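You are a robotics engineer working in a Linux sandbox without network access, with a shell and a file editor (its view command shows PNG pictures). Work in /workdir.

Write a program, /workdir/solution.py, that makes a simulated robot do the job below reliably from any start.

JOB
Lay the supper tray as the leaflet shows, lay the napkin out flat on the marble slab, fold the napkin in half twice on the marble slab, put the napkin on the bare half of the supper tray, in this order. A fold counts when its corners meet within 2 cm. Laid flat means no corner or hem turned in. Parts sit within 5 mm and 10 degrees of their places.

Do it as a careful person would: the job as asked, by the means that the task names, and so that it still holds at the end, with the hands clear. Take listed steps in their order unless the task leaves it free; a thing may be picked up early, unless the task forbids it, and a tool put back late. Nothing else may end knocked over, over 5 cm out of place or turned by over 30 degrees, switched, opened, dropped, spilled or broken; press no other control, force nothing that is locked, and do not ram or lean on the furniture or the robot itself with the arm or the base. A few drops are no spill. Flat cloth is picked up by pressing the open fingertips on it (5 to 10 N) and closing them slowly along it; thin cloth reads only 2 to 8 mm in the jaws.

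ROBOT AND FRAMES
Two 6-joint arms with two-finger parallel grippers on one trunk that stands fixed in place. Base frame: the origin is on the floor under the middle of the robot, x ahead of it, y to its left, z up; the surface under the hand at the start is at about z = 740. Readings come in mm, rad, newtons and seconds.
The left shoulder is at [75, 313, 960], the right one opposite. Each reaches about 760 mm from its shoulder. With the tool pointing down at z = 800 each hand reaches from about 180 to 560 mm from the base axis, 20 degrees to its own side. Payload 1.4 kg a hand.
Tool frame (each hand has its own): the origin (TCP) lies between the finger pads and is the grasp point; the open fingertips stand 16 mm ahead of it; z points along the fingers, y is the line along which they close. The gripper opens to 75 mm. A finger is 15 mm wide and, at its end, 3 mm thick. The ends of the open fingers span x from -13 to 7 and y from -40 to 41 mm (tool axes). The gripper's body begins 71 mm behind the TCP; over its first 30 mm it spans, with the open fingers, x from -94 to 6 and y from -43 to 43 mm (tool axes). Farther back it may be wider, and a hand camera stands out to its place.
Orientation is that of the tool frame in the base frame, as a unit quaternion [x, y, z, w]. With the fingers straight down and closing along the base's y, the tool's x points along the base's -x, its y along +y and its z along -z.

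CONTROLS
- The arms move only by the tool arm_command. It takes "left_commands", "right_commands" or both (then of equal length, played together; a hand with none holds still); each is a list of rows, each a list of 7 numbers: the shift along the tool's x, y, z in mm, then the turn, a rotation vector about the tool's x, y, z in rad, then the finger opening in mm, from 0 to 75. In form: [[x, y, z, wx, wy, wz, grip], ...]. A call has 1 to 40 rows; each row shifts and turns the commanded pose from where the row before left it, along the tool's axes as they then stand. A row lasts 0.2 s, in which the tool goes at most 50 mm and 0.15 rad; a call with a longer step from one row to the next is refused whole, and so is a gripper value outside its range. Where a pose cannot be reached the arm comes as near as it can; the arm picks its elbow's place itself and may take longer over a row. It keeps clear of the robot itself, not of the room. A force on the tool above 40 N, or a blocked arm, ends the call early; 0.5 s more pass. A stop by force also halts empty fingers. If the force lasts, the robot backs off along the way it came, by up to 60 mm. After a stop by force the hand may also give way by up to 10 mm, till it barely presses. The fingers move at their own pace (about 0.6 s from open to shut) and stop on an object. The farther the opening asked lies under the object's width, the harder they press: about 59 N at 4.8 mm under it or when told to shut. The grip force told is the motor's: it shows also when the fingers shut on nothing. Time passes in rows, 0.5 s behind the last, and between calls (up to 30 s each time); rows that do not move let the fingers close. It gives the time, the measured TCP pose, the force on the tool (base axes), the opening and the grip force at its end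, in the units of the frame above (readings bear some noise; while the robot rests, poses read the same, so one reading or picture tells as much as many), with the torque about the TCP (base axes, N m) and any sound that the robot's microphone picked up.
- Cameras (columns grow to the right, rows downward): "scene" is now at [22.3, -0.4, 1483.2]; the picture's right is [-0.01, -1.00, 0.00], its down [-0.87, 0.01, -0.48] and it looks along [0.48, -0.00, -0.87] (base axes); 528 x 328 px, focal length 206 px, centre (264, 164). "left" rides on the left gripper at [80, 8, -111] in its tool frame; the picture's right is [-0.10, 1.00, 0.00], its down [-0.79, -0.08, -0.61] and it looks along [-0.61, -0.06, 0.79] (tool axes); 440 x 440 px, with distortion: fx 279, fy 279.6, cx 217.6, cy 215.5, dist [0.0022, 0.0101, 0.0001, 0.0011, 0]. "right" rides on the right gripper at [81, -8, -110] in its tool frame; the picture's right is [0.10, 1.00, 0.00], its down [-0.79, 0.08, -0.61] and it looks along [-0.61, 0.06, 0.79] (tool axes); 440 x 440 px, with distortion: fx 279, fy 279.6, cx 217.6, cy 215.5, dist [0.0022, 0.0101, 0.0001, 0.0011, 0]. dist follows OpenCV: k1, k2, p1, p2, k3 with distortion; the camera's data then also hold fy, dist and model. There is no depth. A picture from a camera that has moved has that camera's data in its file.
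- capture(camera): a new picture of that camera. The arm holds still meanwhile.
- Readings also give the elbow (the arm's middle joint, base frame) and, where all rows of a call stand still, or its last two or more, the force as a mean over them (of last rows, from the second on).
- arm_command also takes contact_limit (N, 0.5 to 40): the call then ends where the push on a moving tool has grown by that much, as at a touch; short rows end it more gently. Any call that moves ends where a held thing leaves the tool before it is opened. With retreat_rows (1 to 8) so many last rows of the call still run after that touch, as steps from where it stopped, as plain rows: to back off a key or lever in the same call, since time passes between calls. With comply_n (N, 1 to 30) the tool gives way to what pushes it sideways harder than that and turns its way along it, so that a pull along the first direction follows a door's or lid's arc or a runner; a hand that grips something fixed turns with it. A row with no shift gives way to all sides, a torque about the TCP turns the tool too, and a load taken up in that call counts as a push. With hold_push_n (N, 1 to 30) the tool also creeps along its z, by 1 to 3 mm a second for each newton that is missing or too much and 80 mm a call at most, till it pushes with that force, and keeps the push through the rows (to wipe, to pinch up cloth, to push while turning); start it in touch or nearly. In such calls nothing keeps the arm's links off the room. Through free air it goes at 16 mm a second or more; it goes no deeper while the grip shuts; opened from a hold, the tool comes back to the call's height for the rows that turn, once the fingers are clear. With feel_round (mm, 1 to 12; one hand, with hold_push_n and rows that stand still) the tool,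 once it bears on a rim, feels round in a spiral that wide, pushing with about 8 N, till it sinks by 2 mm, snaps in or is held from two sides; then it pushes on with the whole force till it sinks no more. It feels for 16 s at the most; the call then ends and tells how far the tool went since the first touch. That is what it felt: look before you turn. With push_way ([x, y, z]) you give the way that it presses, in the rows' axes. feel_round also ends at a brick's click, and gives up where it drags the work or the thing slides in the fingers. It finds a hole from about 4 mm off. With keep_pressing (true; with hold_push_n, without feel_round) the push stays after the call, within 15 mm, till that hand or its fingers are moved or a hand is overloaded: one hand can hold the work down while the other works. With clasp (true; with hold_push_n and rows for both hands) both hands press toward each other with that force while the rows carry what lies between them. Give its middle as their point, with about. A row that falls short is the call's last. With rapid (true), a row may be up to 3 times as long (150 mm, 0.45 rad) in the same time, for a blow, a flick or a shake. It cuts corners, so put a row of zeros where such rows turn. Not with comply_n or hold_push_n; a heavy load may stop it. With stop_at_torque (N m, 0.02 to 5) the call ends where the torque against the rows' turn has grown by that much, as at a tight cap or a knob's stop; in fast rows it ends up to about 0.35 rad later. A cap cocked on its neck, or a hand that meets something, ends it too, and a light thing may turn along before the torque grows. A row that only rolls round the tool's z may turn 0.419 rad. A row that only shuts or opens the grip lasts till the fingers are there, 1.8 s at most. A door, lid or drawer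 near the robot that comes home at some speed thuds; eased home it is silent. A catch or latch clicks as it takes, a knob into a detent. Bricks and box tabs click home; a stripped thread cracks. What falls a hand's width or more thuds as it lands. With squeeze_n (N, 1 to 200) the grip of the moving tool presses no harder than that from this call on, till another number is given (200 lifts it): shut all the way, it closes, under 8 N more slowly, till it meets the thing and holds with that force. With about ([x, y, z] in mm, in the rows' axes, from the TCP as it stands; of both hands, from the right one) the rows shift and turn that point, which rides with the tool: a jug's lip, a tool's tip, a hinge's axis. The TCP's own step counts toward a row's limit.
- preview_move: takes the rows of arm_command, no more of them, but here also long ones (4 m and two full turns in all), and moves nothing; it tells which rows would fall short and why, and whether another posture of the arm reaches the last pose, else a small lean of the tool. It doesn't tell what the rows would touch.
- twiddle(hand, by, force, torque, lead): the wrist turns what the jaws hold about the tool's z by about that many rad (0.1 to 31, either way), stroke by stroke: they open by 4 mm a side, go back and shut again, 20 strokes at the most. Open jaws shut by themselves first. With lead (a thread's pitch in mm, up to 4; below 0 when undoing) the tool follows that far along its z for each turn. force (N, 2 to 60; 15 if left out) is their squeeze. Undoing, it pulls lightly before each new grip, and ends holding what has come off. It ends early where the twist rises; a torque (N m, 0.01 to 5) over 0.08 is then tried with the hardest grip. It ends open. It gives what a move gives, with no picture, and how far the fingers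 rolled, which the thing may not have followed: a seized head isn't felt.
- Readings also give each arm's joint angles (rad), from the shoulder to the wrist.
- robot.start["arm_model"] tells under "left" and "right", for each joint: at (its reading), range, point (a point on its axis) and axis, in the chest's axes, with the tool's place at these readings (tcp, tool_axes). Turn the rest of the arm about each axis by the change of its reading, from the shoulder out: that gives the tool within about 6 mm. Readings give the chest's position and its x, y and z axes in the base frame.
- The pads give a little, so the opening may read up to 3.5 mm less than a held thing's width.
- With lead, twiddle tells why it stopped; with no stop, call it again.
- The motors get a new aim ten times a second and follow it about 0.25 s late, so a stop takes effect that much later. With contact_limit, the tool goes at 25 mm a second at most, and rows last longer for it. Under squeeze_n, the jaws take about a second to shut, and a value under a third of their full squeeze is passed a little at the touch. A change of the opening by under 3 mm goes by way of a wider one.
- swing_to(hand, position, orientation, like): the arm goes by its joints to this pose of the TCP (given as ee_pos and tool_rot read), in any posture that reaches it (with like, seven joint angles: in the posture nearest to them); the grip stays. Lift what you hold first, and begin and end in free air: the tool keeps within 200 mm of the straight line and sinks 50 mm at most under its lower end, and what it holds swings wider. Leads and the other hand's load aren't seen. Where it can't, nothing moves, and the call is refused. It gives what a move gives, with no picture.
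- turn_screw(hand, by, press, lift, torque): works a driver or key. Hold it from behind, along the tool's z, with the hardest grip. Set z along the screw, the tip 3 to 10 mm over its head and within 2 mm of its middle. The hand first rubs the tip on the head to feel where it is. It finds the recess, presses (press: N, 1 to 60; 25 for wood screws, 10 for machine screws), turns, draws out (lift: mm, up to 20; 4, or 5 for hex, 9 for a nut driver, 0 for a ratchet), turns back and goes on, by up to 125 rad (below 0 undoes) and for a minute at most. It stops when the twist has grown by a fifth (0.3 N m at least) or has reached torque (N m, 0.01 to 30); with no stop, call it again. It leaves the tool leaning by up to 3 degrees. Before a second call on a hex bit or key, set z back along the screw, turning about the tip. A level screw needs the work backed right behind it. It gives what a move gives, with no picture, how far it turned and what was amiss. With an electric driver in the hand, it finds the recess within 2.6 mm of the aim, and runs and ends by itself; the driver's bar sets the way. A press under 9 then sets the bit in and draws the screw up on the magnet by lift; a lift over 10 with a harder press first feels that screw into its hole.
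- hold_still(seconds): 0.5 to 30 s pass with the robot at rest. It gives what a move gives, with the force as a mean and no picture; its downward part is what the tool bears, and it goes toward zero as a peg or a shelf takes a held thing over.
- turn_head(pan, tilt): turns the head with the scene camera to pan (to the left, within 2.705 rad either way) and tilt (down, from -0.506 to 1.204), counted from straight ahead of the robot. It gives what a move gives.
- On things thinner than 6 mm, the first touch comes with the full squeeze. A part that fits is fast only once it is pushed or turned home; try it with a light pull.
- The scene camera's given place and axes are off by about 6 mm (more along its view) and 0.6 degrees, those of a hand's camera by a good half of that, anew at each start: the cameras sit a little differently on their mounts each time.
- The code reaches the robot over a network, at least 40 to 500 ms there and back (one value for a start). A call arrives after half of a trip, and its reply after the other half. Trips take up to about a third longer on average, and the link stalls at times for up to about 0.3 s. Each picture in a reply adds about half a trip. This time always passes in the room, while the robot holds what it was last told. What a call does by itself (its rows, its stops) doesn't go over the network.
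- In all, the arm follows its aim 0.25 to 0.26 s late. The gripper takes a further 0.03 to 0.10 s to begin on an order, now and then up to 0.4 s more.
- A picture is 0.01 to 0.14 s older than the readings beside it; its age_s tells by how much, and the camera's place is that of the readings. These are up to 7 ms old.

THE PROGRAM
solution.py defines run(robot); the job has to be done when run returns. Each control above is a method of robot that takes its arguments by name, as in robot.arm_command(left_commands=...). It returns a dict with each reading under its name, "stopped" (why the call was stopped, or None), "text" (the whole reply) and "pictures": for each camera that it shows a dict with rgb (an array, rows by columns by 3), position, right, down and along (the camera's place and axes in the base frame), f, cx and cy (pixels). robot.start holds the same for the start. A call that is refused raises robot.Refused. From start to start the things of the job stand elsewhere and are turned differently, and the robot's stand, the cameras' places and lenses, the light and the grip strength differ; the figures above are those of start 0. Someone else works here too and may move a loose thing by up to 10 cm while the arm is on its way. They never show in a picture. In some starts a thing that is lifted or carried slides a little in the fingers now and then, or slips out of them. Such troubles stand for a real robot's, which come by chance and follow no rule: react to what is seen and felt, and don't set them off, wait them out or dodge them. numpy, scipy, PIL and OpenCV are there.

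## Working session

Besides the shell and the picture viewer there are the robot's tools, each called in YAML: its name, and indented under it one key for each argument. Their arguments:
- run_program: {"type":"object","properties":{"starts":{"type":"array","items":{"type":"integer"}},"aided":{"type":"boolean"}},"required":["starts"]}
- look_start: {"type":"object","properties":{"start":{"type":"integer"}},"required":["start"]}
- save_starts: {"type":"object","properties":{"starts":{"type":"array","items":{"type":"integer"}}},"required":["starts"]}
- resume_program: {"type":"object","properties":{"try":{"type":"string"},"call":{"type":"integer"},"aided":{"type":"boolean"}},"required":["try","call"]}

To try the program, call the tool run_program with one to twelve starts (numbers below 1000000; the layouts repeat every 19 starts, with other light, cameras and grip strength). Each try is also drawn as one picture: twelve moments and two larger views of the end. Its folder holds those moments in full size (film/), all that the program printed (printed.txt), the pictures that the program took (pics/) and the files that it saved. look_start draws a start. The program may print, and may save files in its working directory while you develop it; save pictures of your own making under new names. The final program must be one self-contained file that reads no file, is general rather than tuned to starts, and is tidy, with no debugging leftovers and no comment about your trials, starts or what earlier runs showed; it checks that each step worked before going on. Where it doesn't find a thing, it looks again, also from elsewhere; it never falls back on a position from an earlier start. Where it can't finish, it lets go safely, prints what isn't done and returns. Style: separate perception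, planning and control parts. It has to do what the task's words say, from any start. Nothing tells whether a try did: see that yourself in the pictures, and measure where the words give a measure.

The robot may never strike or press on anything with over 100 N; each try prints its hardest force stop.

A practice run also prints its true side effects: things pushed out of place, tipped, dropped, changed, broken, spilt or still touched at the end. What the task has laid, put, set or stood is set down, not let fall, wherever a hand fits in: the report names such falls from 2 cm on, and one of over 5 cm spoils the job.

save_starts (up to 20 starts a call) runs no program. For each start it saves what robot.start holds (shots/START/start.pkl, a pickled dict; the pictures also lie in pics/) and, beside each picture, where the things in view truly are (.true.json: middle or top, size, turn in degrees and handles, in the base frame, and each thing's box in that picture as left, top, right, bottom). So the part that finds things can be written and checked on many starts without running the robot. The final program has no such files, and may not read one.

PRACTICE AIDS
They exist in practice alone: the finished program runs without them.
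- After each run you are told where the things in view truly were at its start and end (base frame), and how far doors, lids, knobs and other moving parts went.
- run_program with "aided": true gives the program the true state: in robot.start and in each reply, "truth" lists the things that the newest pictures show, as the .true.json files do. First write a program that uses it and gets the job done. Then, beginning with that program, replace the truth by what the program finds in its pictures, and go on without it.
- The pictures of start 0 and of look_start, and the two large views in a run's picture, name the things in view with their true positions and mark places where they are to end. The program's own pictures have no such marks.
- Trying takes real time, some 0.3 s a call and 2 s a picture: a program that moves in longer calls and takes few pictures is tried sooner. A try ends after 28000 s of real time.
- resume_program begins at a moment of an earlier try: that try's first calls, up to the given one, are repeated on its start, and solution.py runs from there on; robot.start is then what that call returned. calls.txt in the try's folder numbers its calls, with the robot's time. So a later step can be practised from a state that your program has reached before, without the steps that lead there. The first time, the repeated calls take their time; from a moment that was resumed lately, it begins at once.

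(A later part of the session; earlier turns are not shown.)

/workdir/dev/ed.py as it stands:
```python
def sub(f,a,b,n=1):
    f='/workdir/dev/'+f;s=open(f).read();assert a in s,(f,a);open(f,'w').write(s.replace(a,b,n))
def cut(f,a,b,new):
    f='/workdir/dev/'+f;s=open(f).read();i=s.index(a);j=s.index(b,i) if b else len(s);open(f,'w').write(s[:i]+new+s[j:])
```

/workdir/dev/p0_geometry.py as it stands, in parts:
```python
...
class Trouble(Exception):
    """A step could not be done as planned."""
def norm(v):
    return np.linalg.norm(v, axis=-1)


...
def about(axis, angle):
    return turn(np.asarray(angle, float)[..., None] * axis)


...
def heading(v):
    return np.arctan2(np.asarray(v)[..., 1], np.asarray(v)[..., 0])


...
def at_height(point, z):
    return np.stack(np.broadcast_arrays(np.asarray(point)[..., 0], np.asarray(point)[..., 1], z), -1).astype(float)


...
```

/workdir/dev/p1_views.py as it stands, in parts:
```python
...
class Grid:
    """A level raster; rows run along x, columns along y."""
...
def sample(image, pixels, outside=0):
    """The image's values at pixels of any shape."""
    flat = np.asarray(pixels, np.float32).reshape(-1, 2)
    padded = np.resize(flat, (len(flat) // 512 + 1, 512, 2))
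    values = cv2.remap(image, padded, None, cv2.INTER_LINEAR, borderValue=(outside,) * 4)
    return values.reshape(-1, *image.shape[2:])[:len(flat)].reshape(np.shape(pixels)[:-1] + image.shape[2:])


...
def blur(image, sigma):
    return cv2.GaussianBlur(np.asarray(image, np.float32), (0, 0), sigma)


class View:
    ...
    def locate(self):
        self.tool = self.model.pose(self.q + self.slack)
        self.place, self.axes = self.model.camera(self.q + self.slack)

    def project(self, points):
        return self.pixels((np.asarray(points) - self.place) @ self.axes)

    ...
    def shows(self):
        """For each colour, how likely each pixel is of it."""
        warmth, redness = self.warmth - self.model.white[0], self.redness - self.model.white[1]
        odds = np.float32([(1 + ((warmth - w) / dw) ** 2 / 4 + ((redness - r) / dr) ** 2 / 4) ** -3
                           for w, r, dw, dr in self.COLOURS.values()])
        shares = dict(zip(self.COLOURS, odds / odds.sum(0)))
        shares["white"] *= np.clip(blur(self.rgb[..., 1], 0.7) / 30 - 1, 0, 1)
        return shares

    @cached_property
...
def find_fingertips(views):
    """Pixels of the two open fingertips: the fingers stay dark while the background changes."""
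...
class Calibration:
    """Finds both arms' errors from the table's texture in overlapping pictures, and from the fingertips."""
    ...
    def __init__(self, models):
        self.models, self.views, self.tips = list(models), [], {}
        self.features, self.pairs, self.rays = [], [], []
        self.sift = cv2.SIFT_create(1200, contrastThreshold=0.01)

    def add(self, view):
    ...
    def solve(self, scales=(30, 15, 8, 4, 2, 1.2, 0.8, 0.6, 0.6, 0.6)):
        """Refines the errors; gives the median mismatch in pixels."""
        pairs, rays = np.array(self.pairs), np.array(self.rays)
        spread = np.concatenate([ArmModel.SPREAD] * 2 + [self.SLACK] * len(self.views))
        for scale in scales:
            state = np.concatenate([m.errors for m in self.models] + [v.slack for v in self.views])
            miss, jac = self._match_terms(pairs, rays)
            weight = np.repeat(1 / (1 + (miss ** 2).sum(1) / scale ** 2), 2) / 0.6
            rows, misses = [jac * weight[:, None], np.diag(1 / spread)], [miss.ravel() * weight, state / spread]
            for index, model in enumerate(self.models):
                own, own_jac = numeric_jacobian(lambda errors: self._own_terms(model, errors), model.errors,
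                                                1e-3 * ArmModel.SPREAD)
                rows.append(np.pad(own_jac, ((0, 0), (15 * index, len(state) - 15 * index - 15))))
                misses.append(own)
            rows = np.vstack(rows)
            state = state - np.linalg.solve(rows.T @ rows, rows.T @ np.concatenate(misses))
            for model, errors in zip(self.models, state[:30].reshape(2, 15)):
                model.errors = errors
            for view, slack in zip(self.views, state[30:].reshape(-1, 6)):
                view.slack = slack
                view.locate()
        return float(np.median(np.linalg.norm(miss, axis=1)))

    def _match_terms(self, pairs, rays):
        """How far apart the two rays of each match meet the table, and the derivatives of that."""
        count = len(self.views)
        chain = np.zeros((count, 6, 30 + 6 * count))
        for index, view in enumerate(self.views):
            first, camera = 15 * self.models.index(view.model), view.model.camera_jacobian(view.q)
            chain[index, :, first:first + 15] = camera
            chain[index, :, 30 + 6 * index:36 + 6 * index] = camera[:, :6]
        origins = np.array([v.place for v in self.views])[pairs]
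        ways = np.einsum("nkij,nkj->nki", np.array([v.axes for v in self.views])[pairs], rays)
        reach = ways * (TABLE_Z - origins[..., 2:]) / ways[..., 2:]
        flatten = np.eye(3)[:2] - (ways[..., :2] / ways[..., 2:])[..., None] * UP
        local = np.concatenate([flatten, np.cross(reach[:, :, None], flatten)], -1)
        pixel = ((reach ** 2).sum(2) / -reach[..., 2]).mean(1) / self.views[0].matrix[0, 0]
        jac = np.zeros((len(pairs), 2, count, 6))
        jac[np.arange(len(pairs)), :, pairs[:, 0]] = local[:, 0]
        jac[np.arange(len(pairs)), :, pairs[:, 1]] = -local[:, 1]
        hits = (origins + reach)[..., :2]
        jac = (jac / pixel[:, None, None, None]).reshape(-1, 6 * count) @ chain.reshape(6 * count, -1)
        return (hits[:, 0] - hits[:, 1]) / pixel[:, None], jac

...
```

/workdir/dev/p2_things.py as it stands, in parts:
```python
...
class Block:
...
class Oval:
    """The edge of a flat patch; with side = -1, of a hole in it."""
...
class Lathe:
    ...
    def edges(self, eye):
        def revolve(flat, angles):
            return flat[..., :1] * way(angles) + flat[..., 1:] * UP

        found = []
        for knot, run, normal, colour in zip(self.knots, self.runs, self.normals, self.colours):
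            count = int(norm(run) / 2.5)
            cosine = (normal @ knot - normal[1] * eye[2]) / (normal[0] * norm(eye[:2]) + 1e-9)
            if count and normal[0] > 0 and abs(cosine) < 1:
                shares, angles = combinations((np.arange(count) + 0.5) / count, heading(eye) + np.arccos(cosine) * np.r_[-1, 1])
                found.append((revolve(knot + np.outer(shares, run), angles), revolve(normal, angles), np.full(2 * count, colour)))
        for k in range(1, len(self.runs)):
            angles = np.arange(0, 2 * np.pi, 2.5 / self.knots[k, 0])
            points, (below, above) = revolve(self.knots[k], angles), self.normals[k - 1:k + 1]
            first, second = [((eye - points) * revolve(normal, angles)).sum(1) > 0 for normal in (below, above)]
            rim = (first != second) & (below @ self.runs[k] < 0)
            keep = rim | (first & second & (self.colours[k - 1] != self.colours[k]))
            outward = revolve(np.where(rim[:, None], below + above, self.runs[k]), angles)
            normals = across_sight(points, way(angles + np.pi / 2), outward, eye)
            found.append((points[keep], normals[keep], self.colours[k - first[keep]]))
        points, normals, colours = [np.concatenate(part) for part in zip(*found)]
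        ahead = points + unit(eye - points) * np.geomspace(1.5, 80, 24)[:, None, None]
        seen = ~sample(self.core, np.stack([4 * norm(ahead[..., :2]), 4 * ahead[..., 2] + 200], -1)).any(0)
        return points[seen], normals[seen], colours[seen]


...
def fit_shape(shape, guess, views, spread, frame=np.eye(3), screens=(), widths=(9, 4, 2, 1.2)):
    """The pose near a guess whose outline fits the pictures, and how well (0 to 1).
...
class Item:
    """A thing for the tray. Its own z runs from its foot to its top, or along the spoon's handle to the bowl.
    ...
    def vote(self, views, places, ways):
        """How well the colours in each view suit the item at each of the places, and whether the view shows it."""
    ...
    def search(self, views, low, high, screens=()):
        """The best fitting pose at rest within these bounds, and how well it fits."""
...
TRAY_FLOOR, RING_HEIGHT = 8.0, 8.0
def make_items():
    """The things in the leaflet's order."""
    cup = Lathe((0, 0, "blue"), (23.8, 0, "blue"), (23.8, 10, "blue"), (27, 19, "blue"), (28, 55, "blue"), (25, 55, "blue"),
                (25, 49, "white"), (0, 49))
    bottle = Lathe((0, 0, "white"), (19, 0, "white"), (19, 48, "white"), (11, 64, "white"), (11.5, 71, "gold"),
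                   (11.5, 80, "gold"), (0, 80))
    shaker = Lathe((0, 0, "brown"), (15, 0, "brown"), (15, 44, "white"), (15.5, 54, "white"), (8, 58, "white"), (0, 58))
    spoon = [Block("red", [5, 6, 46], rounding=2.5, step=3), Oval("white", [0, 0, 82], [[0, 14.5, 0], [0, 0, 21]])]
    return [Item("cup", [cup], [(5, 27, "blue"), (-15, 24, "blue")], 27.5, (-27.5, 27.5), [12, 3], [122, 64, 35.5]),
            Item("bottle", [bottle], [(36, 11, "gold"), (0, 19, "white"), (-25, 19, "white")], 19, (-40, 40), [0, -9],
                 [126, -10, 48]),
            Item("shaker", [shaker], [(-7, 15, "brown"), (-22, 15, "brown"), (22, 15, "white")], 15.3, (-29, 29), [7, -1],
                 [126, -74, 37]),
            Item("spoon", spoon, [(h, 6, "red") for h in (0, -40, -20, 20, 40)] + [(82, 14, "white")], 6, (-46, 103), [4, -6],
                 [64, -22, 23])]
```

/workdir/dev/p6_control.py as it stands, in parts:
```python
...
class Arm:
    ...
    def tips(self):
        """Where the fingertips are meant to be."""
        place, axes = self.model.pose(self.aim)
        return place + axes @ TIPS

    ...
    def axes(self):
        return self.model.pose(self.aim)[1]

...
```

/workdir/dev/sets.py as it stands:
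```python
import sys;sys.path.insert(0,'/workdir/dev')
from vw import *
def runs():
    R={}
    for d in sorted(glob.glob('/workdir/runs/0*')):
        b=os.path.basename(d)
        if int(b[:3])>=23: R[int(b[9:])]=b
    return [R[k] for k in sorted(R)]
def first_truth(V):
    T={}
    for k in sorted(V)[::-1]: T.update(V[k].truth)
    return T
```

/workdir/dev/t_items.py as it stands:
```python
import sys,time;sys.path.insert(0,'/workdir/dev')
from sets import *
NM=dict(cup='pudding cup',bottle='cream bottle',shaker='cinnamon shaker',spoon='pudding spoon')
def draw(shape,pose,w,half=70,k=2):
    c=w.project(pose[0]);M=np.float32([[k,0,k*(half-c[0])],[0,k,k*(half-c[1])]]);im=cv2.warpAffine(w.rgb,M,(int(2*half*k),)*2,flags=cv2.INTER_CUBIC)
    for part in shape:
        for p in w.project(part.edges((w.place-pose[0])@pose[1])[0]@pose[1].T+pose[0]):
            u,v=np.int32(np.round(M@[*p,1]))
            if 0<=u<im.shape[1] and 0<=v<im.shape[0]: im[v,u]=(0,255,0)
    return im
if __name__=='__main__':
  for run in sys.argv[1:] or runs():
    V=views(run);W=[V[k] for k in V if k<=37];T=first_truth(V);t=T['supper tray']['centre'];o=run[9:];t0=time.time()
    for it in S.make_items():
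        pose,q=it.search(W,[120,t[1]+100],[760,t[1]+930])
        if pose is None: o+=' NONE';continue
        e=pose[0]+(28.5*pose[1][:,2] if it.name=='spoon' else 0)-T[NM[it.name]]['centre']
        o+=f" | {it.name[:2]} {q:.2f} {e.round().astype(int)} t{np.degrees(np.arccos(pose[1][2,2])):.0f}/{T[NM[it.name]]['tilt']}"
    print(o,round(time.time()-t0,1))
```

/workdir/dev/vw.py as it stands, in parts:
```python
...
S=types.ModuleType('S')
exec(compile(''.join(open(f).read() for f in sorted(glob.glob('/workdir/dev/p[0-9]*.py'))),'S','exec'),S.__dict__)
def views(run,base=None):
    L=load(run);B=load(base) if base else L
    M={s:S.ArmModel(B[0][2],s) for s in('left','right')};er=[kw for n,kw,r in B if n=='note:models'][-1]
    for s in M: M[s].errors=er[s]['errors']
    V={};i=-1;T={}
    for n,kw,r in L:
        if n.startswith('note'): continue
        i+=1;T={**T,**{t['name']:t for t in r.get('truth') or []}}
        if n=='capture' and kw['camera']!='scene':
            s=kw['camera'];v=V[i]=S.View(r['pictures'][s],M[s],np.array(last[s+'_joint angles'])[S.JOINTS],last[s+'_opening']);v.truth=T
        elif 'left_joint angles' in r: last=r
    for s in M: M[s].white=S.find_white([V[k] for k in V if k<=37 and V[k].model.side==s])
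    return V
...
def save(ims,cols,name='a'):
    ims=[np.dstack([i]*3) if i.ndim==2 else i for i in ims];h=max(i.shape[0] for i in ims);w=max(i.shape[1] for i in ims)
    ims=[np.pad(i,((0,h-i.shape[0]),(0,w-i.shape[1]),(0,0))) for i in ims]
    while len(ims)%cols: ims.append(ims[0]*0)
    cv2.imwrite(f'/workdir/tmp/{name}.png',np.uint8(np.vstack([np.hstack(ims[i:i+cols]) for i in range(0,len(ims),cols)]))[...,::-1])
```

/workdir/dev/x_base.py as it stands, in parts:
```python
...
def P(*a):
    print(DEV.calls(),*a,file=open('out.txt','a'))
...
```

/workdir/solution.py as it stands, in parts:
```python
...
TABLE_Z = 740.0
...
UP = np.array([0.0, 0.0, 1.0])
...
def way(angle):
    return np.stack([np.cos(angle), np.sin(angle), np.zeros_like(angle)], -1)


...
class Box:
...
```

View /workdir/tmp/a.png

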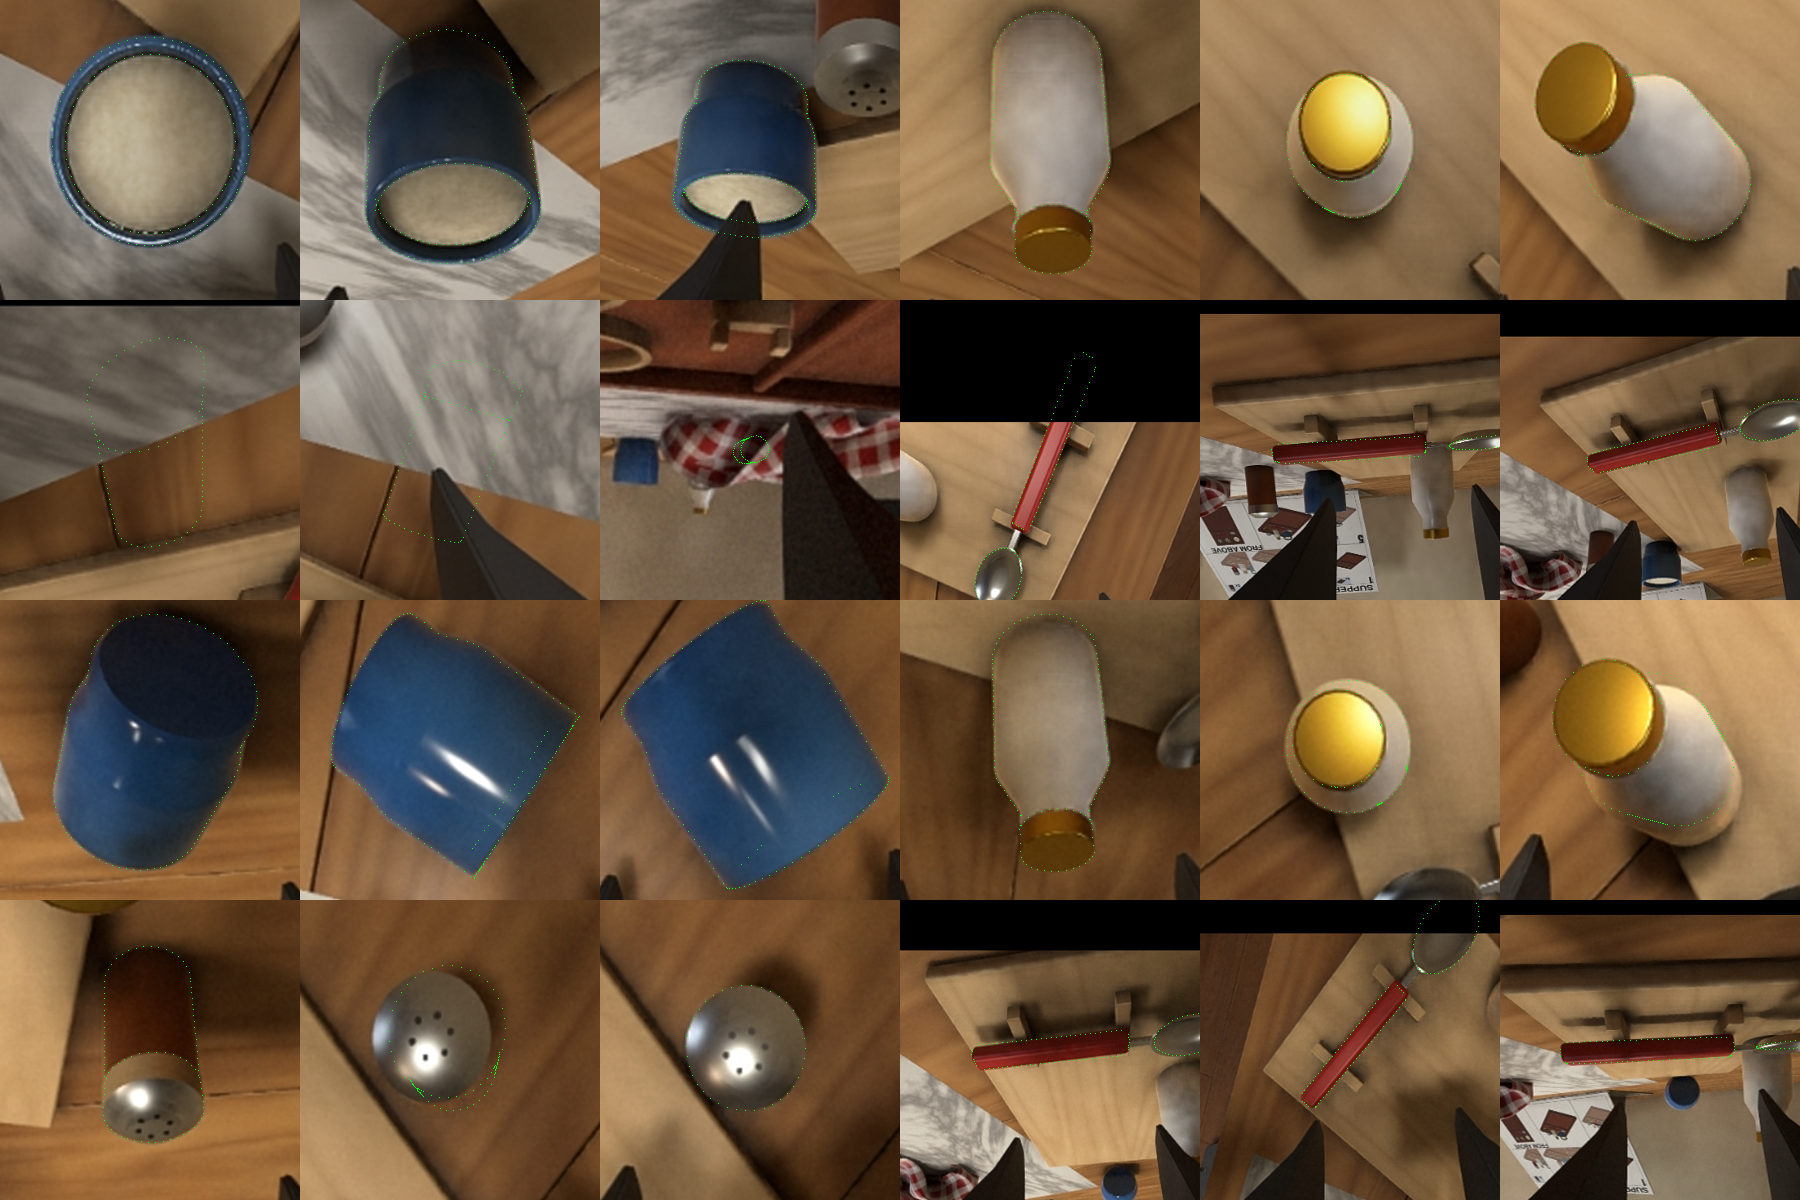

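```bash
cd /workdir && python3 - <<'E'
import sys;sys.path.insert(0,'dev')
from ed import *
sub('p1_views.py','''        shares["white"] *= np.clip(blur(self.rgb[..., 1], 0.7) / 30 - 1, 0, 1)
        return shares
''','''        lit = np.clip(blur(self.rgb[..., 1], 0.7) / 30 - 1, 0, 1)
        shares["blue"] += 0.5 * (1 - lit) * shares["white"]
        shares["white"] *= lit
        shares["glossy"] = shares["white"] + 0.6 * shares["pale"] + 0.3 * shares["wood"]     # it mirrors the wood
        shares["brown"] += 0.6 * shares["tray"]
        return shares
''')
f='p2_things.py'
sub(f,'''(0, 0, "white"), (19, 0, "white"), (19, 48, "white"), (11, 64, "white")''','''(0, 0, "glossy"), (19, 0, "glossy"), (19, 48, "glossy"), (11, 64, "glossy")''')
sub(f,'''(15, 44, "white"), (15.5, 54, "white"), (8, 58, "white")''','''(15, 44, "glossy"), (15.5, 54, "glossy"), (8, 58, "glossy")''')
sub(f,'Oval("white"','Oval("glossy"')
sub(f,'np.geomspace(1.5, 80, 24)','np.geomspace(1.5, 80, 40)')
sub(f,'(0, 49))','(0, 49))')
sub('p1_views.py','''        self.features, self.pairs, self.rays = [], [], []
''','''        self.features, self.pairs, self.rays = [], [], []
        self.decks = []     # boxes whose tops lie above the table
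''')
sub('p1_views.py','''        pairs, rays = np.array(self.pairs), np.array(self.rays)
''','''        pairs, rays = np.array(self.pairs), np.array(self.rays)
        levels = self._levels(pairs, rays)
        pairs, rays, levels = [part[np.isfinite(levels)] for part in (pairs, rays, levels)]
''')
sub('p1_views.py','self._match_terms(pairs, rays)','self._match_terms(pairs, rays, levels)')
sub('p1_views.py','''    def _match_terms(self, pairs, rays):''','''    def _reach(self, pairs, rays, levels):
        """The cameras' places for each match, and the ways from there to its level."""
        origins = np.array([v.place for v in self.views])[pairs]
        ways = np.einsum("nkij,nkj->nki", np.array([v.axes for v in self.views])[pairs], rays)
        return origins, ways * (levels[:, None, None] - origins[..., 2:]) / ways[..., 2:]

    def _levels(self, pairs, rays):
        """The height of each matched point; NaN near the edge of a deck."""
        levels = np.full(len(pairs), TABLE_Z)
        points = sum(self._reach(pairs, rays, levels)).mean(1)
        for deck in self.decks:
            beyond = (np.abs((points - deck.middle) @ deck.axes) - deck.half)[:, :2].max(1)
            levels[beyond < 24] = np.nan
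            levels[beyond < -10] = deck.middle[2] + deck.half[2]
        return levels

    def _match_terms(self, pairs, rays, levels):''')
cut('p1_views.py','''        origins = np.array([v.place for v in self.views])[pairs]
        ways = np.einsum("nkij,nkj->nki", np.array([v.axes for v in self.views])[pairs], rays)
        reach =''','        local = np.con','''        origins, reach = self._reach(pairs, rays, levels)
        flatten = np.eye(3)[:2] - (reach[..., :2] / reach[..., 2:])[..., None] * UP
''')
open('dev/p2_things.py','a').write('''

def find_plate(views, colour, half, low, high, z, yaws, lean=0.0):
    """The box of a flat, oblong thing whose middle lies within these bounds, and how well it fits."""
    places, turns = Grid(low, high, 14.0).points(z).reshape(-1, 3), about(UP, np.radians(yaws)) @ about([0, 1, 0], lean)
    rim = way(np.arange(24) * np.pi / 12)
    rim = rim / np.abs(rim).max(1, keepdims=True) * (np.add(half, [[-14], [14]]))[:, None]
    points = np.float32(places[:, None, None, None] + rim @ np.swapaxes(turns, 1, 2)[:, None])
    found, seen = 0.0, 0.5
    for view in views:
        pixels = view.project(points)
        found, seen = found + sample((view.shows[colour] - 0.4) * view.clear, pixels), seen + sample(view.clear, pixels)
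    merit = (found / seen).sum(-1) @ [1, -1]
    place, turned = np.unravel_index(merit.argmax(), merit.shape)
    (middle, axes), quality = fit_shape([Block(colour, half)], (places[place], turns[turned]), views,
                                        [15, 15, 0.01, 1e-4, 1e-4, 0.1])
    return Box(middle, half, axes), quality


def tray_fittings(items):
    """The shape of the rings and of the prongs of the spoon's rests, around the middle of the tray's underside."""
    rings = [Oval("pale", at_height(item.seat, TRAY_FLOOR + RING_HEIGHT), (radius + 2 * side) * np.eye(3)[:2], side)
             for item, radius in zip(items, (28, 23.2, 19.2)) for side in (-1, 1)]
    return rings + [Block("pale", [2.2, 4, 3], items[-1].seat + [x, y, -2], step=2) for x in (-10, 10) for y in (-32, 32)]


class Table:
    """Where the tray, the slab, the serving board and the leaflet are."""

    def __init__(self, views):
        def find(name, *search, **more):
            box, quality = find_plate(views, *search, **more)
            P(name, round(quality, 2))
            if quality < 0.15:
                raise Trouble(f"the {name} is not in view")
            return box

        self.tray = find("tray", "tray", [170, 115, 11], [260, -330], [540, 130], TABLE_Z + 11, range(-10, 11, 5))
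        beside = self.tray.middle
        self.slab = find("slab", "white", [200, 200, 0], beside + [-90, 290, 0], beside + [120, 450, 0], TABLE_Z, [-5, 0, 5])
        beside = self.slab.middle
        self.board = find("board", "pale", [135, 80, 5], beside + [-130, 180, 0], beside + [80, 440, 0], TABLE_Z + 5,
                          range(-30, 31, 5))
        self.leaflet = find("leaflet", "white", [148.5, 210, 1], beside + [240, -200, 0], beside + [420, 160, 0],
                            TABLE_Z + 133, range(-25, 26, 5), lean=-1.1)
''')
sub('vw.py',"def views(","S.P=lambda *a:print(*a,end=' ')\ndef views(")
E
cat > dev/t_table.py <<'E'
import sys;sys.path.insert(0,'/workdir/dev')
from t_items import *
def recal(V):
    W=[V[k] for k in V if k<=37];M=list({w.model.side:w.model for w in W}.values());cal=S.Calibration(M)
    for w in W: cal.add(w)
    for m in M: cal.tips[m.side]=S.find_fingertips([w for w in W if w.model is m and w.opening>70])
    cal.solve();tb=S.Table(W);cal.decks=[tb.board,S.Box(tb.tray.middle-[0,0,7],[160,105,4],tb.tray.axes)];r=cal.solve((2,1.2,.8,.6,.6,.6))
    for w in V.values(): w.locate()
    return W,tb,cal
if __name__=='__main__':
  for run in sys.argv[1:] or runs():
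    V=views(run);T=first_truth(V);print(run[9:],end=' ');t0=time.time();P=S.P;S.P=lambda *a:0;W,tb,cal=recal(V);S.P=lambda n,q:print(q,end=' ');tb=S.Table(W)
    for n,b in(('supper tray',tb.tray),('marble slab',tb.slab),('serving board',tb.board),('supper tray leaflet',tb.leaflet)):
        if n in T: print((b.middle-T[n].get('centre',T[n].get('top')))[:2].round().astype(int),round(np.degrees(S.heading(b.axes[:,1]))-180-T[n]['yaw'],1),end=' ')
    o='';t=T['supper tray']['centre']
    for it in S.make_items():
        pose,q=it.search(W,[120,t[1]+100],[760,t[1]+930])
        e=pose[0]+(28.5*pose[1][:,2] if it.name=='spoon' else 0)-T[NM[it.name]]['centre']
        o+=f" {it.name[:2]} {q:.2f} {e.round().astype(int)}"
    print(' '.join(o.split()),round(time.time()-t0))
E
R=$(python3 -c "
import sys;sys.path.insert(0,'dev')
from sets import *
print(*runs())"); echo $R | xargs -n 12 -P 2 env OMP_NUM_THREADS=1 python3 dev/t_table.py
```

```text
19 0.42 0.71 0.51 0.67 [-5 -3] -0.2 [-2 -2] -0.2 [-1 -3] -0.4 [-29   1] -0.4 cu 0.63 [ 0 -2 -2] bo 0.58 [ 2 -1 -4] sh 0.51 [ 0 -2 0] sp 0.59 [ 1 -1 1] 9
20 0.38 0.78 0.51 0.64 [ 1 -2] -0.0 [-1 -1] -0.0 [-2 -1] -0.8 [-27  -2] 0.4 cu 0.65 [ 4 4 -9] bo 0.41 [ 0 -1 0] sh 0.31 [-205 96 -10] sp 0.61 [ 0 -2 4] 8
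21 0.4 0.72 0.62 0.56 [-8  8] -0.0 [-5  8] -0.3 [-3 12] -1.0 [-31   2] 0.0 cu 0.77 [-2 8 0] bo 0.57 [-4 10 1] sh 0.52 [-3 9 2] sp 0.75 [-4 10 3] 8
22 0.33 0.69 0.69 0.55 [-1  0] -0.2 [-1  0] -0.1 [0 2] -0.7 [-26  -5] -0.4 cu 0.67 [-1 0 0] bo 0.65 [0 2 0] sh 0.60 [ 0 3 -1] sp 0.70 [-1 2 2] 8
23 0.33 0.78 0.55 0.62 [-4  3] 0.2 [-2  3] -0.0 [-2  3] -0.5 [-28   4] -0.5 cu 0.58 [-1 3 0] bo 0.55 [ 1 6 -2] sh 0.51 [ 1 3 -1] sp 0.69 [0 2 2] 8
26 0.37 0.7 0.57 0.37 [-4  2] 0.2 [-2  2] -0.1 [-1  3] -0.6 [   2 -114] -0.3 cu 0.64 [-1 2 0] bo 0.61 [0 5 0] sh 0.52 [ 1 3 -2] sp 0.71 [-1 3 2] 8
27 0.51 0.66 0.6 0.5 [-6  4] -0.1 [-3  5] 0.0 [-3  5] 0.1 [-29  13] 0.3 cu 0.69 [-2 6 -1] bo 0.55 [-2 5 -1] sh 0.45 [-2 5 -1] sp 0.66 [-2 5 2] 8
29 0.39 0.65 0.61 0.65 [-6  2] 0.0 [-3  3] -0.2 [-2  2] -0.6 [-29   6] -0.0 cu 0.61 [-2 1 -1] bo 0.51 [ 0 4 -4] sh 0.44 [ 0 6 -3] sp 0.64 [-1 3 -3] 8
32 0.4 0.75 0.56 0.69 [-4  0] 0.1 [-2  1] -0.2 [-1  1] -0.5 [-28   3] -0.5 cu 0.54 [ 1 2 -2] bo 0.47 [-1 1 1] sh 0.40 [-1 4 2] sp 0.65 [0 2 2] 8
33 0.42 0.77 0.65 0.58 [-3  5] 0.3 [-4  6] 0.2 [-4  8] -0.0 [-29   4] 0.3 cu 0.64 [-4 8 -1] bo 0.58 [-2 8 -1] sh 0.52 [-4 7 0] sp 0.75 [-5 8 1] 8
36 0.39 0.78 0.53 0.35 [ 2 -2] 0.1 [ 0 -1] 0.1 [-2 -2] 0.2 [-20 -76] 0.0 cu 0.67 [ 1 -1 -2] bo 0.55 [-1 -2 -1] sh 0.35 [ 1 -2 -1] sp 0.59 [ 0 -3 1] 8
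0 0.41 0.72 0.48 0.57 [-4 -3] -0.1 [-1 -2] -0.2 [ 0 -2] -0.6 [-27   1] -0.5 cu 0.54 [ 1 -2 -2] bo 0.45 [ 3 1 -5] sh 0.52 [ 1 -2 -1] sp 0.60 [ 2 -2 2] 9
2 0.39 0.78 0.66 0.64 [-8  8] -0.1 [-5  8] -0.2 [-4  9] -0.7 [-31   2] 0.1 cu 0.79 [-4 7 0] bo 0.62 [-3 9 1] sh 0.53 [-3 9 1] sp 0.74 [-5 8 4] 8
3 0.34 0.69 0.68 0.52 [-3  0] -0.2 [-1  1] -0.1 [-1  2] -0.7 [-27  -4] -0.3 cu 0.62 [ 1 2 -1] bo 0.64 [0 3 1] sh 0.57 [ 0 4 -2] sp 0.66 [-1 2 2] 8
5 0.41 0.76 0.55 0.74 [  0 -10] -0.1 [ 3 -9] -0.2 [ 4 -9] -0.7 [-23  -6] -0.8 cu 0.56 [ 5 -9 0] bo 0.59 [ 6 -10 -1] sh 0.31 [ 5 -9 -1] sp 0.71 [ 6 -9 2] 8
7 0.37 0.72 0.57 0.57 [-5  2] 0.1 [-3  3] 0.0 [-1  3] -0.7 [-28  -5] -0.2 cu 0.66 [-1 2 -1] bo 0.61 [-1 6 -1] sh 0.56 [ 1 3 -3] sp 0.72 [-2 2 2] 8
8 0.5 0.65 0.59 0.63 [-6  3] -0.0 [-4  4] 0.1 [-3  4] -0.1 [-30  11] 0.3 cu 0.60 [-2 5 -1] bo 0.51 [-3 6 2] sh 0.43 [-2 3 -1] sp 0.63 [-3 4 2] 8
9 0.36 0.74 0.61 0.62 [ 4 -8] -0.2 [ 2 -7] -0.4 [ 2 -8] -0.1 [-25 -17] 0.0 cu 0.65 [ 6 -7 -2] bo 0.62 [ 0 -11 0] sh 0.57 [ 3 -8 0] sp 0.68 [ 4 -8 2] 8
10 0.38 0.65 0.61 0.57 [-6  1] -0.0 [-3  2] -0.2 [-1  2] -0.5 [-30   7] 0.0 cu 0.65 [-2 2 -1] bo 0.52 [ 0 2 -3] sh 0.39 [ 1 4 -4] sp 0.66 [0 2 2] 8
13 0.47 0.76 0.58 0.74 [-4  0] 0.1 [-2  1] -0.2 [-1  1] -0.3 [-27   2] -0.6 cu 0.54 [ 1 1 -1] bo 0.49 [-1 1 0] sh 0.45 [ 0 5 -1] sp 0.67 [0 2 1] 7
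14 0.42 0.78 0.67 0.63 [-4  5] 0.3 [-4  6] 0.1 [-5  7] -0.3 [-30   3] 0.2 cu 0.71 [-4 7 -1] bo 0.62 [-3 7 -1] sh 0.52 [-4 6 -1] sp 0.76 [-5 6 2] 8
17 0.38 0.82 0.54 0.33 [1 2] 0.3 [-2  4] 0.4 [-4  3] 0.6 [-20 -72] 0.5 cu 0.66 [-4 4 -2] bo 0.57 [-4 3 -1] sh 0.36 [-3 3 0] sp 0.60 [-4 2 3] 8
18 0.41 0.74 0.6 0.65 [-5  3] 0.3 [-3  5] 0.1 [-3  6] 0.2 [-28  -5] -0.1 cu 0.55 [-3 5 0] bo 0.50 [-3 4 0] sh 0.53 [-1 6 0] sp 0.64 [-3 6 3] 8
```

```bash
cd /workdir
python3 - <<'E'
import sys;sys.path.insert(0,'dev')
from ed import *
f='p2_things.py'
cut(f,'    place, turned = np.unravel_index(merit','def tray_fittings','''    results = []
    for _ in range(4):
        place, turned = np.unravel_index(merit.argmax(), merit.shape)
        merit[norm(places - places[place]) < 40] = -np.inf
        results.append(fit_shape([Block(colour, half)], (places[place], turns[turned]), views, [15, 15, 0.01, 1e-4, 1e-4, 0.1]))
    (middle, axes), quality = max(results, key=lambda result: result[1])
    return Box(middle, half, axes), quality


''')
E
cat > tmp/m5.py <<'E'
import sys;sys.path.insert(0,'dev')
from t_table import *
out=[]
for run in('026_start20','030_start5','029_start17','025_start26'):
    V=views(run);T=first_truth(V);W,tb,cal=recal(V);print((tb.leaflet.middle-T['supper tray leaflet']['centre']))
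    it=S.make_items()[2];c=np.array(T[NM[it.name]]['centre']);t=T['supper tray']['centre']
    for lo,hi in((c-40,c+40),([120,t[1]+100],[c[0]-70,t[1]+930])):
        pose,q=it.search(W,lo,hi);v,s=it.vote(W,pose[0][None],pose[1][None,:,2]);print(pose[0],round(q,2),v[s>.5])
        o=[draw(it.shape,pose,w,50,2) for w,k in zip(W,s) if k>.5][:4];out+=o+[o[0]*0]*(4-len(o))
save(out,8)
E
python3 tmp/m5.py
```

```text
tray 0.38 slab 0.78 board 0.51 leaflet 0.64 [-27.37  -1.75   0.  ]
[364.76 347.13 768.32] 0.3 [0.51 0.4  0.53 0.28 0.34 0.32 0.37 0.11]
[159.53 444.37 759.21] 0.31 [0.24]
tray 0.4 slab 0.76 board 0.55 leaflet 0.73 [-22.79  -6.41   0.  ]
[357.75 375.88 768.14] 0.31 [0.53 0.43 0.51 0.26 0.51 0.11]
[122.68 489.06 759.32] 0.29 [0.58]
tray 0.38 slab 0.82 board 0.54 leaflet 0.49 [-27.44   3.38   0.  ]
[307.98 363.59 768.54] 0.36 [0.5  0.5  0.6  0.11 0.51 0.1 ]
[170.13 108.47 749.76] 0.2 [0.53 0.4  0.   0.31 0.09]
tray 0.37 slab 0.7 board 0.57 leaflet 0.5 [-26.61  -5.77   0.  ]
[464.33 599.24 777.42] 0.52 [0.17 0.68 0.68 0.62]
[192.88  70.92 777.32] 0.14 [ 0.19 -0.    0.12  0.06  0.2   0.15  0.22]
```

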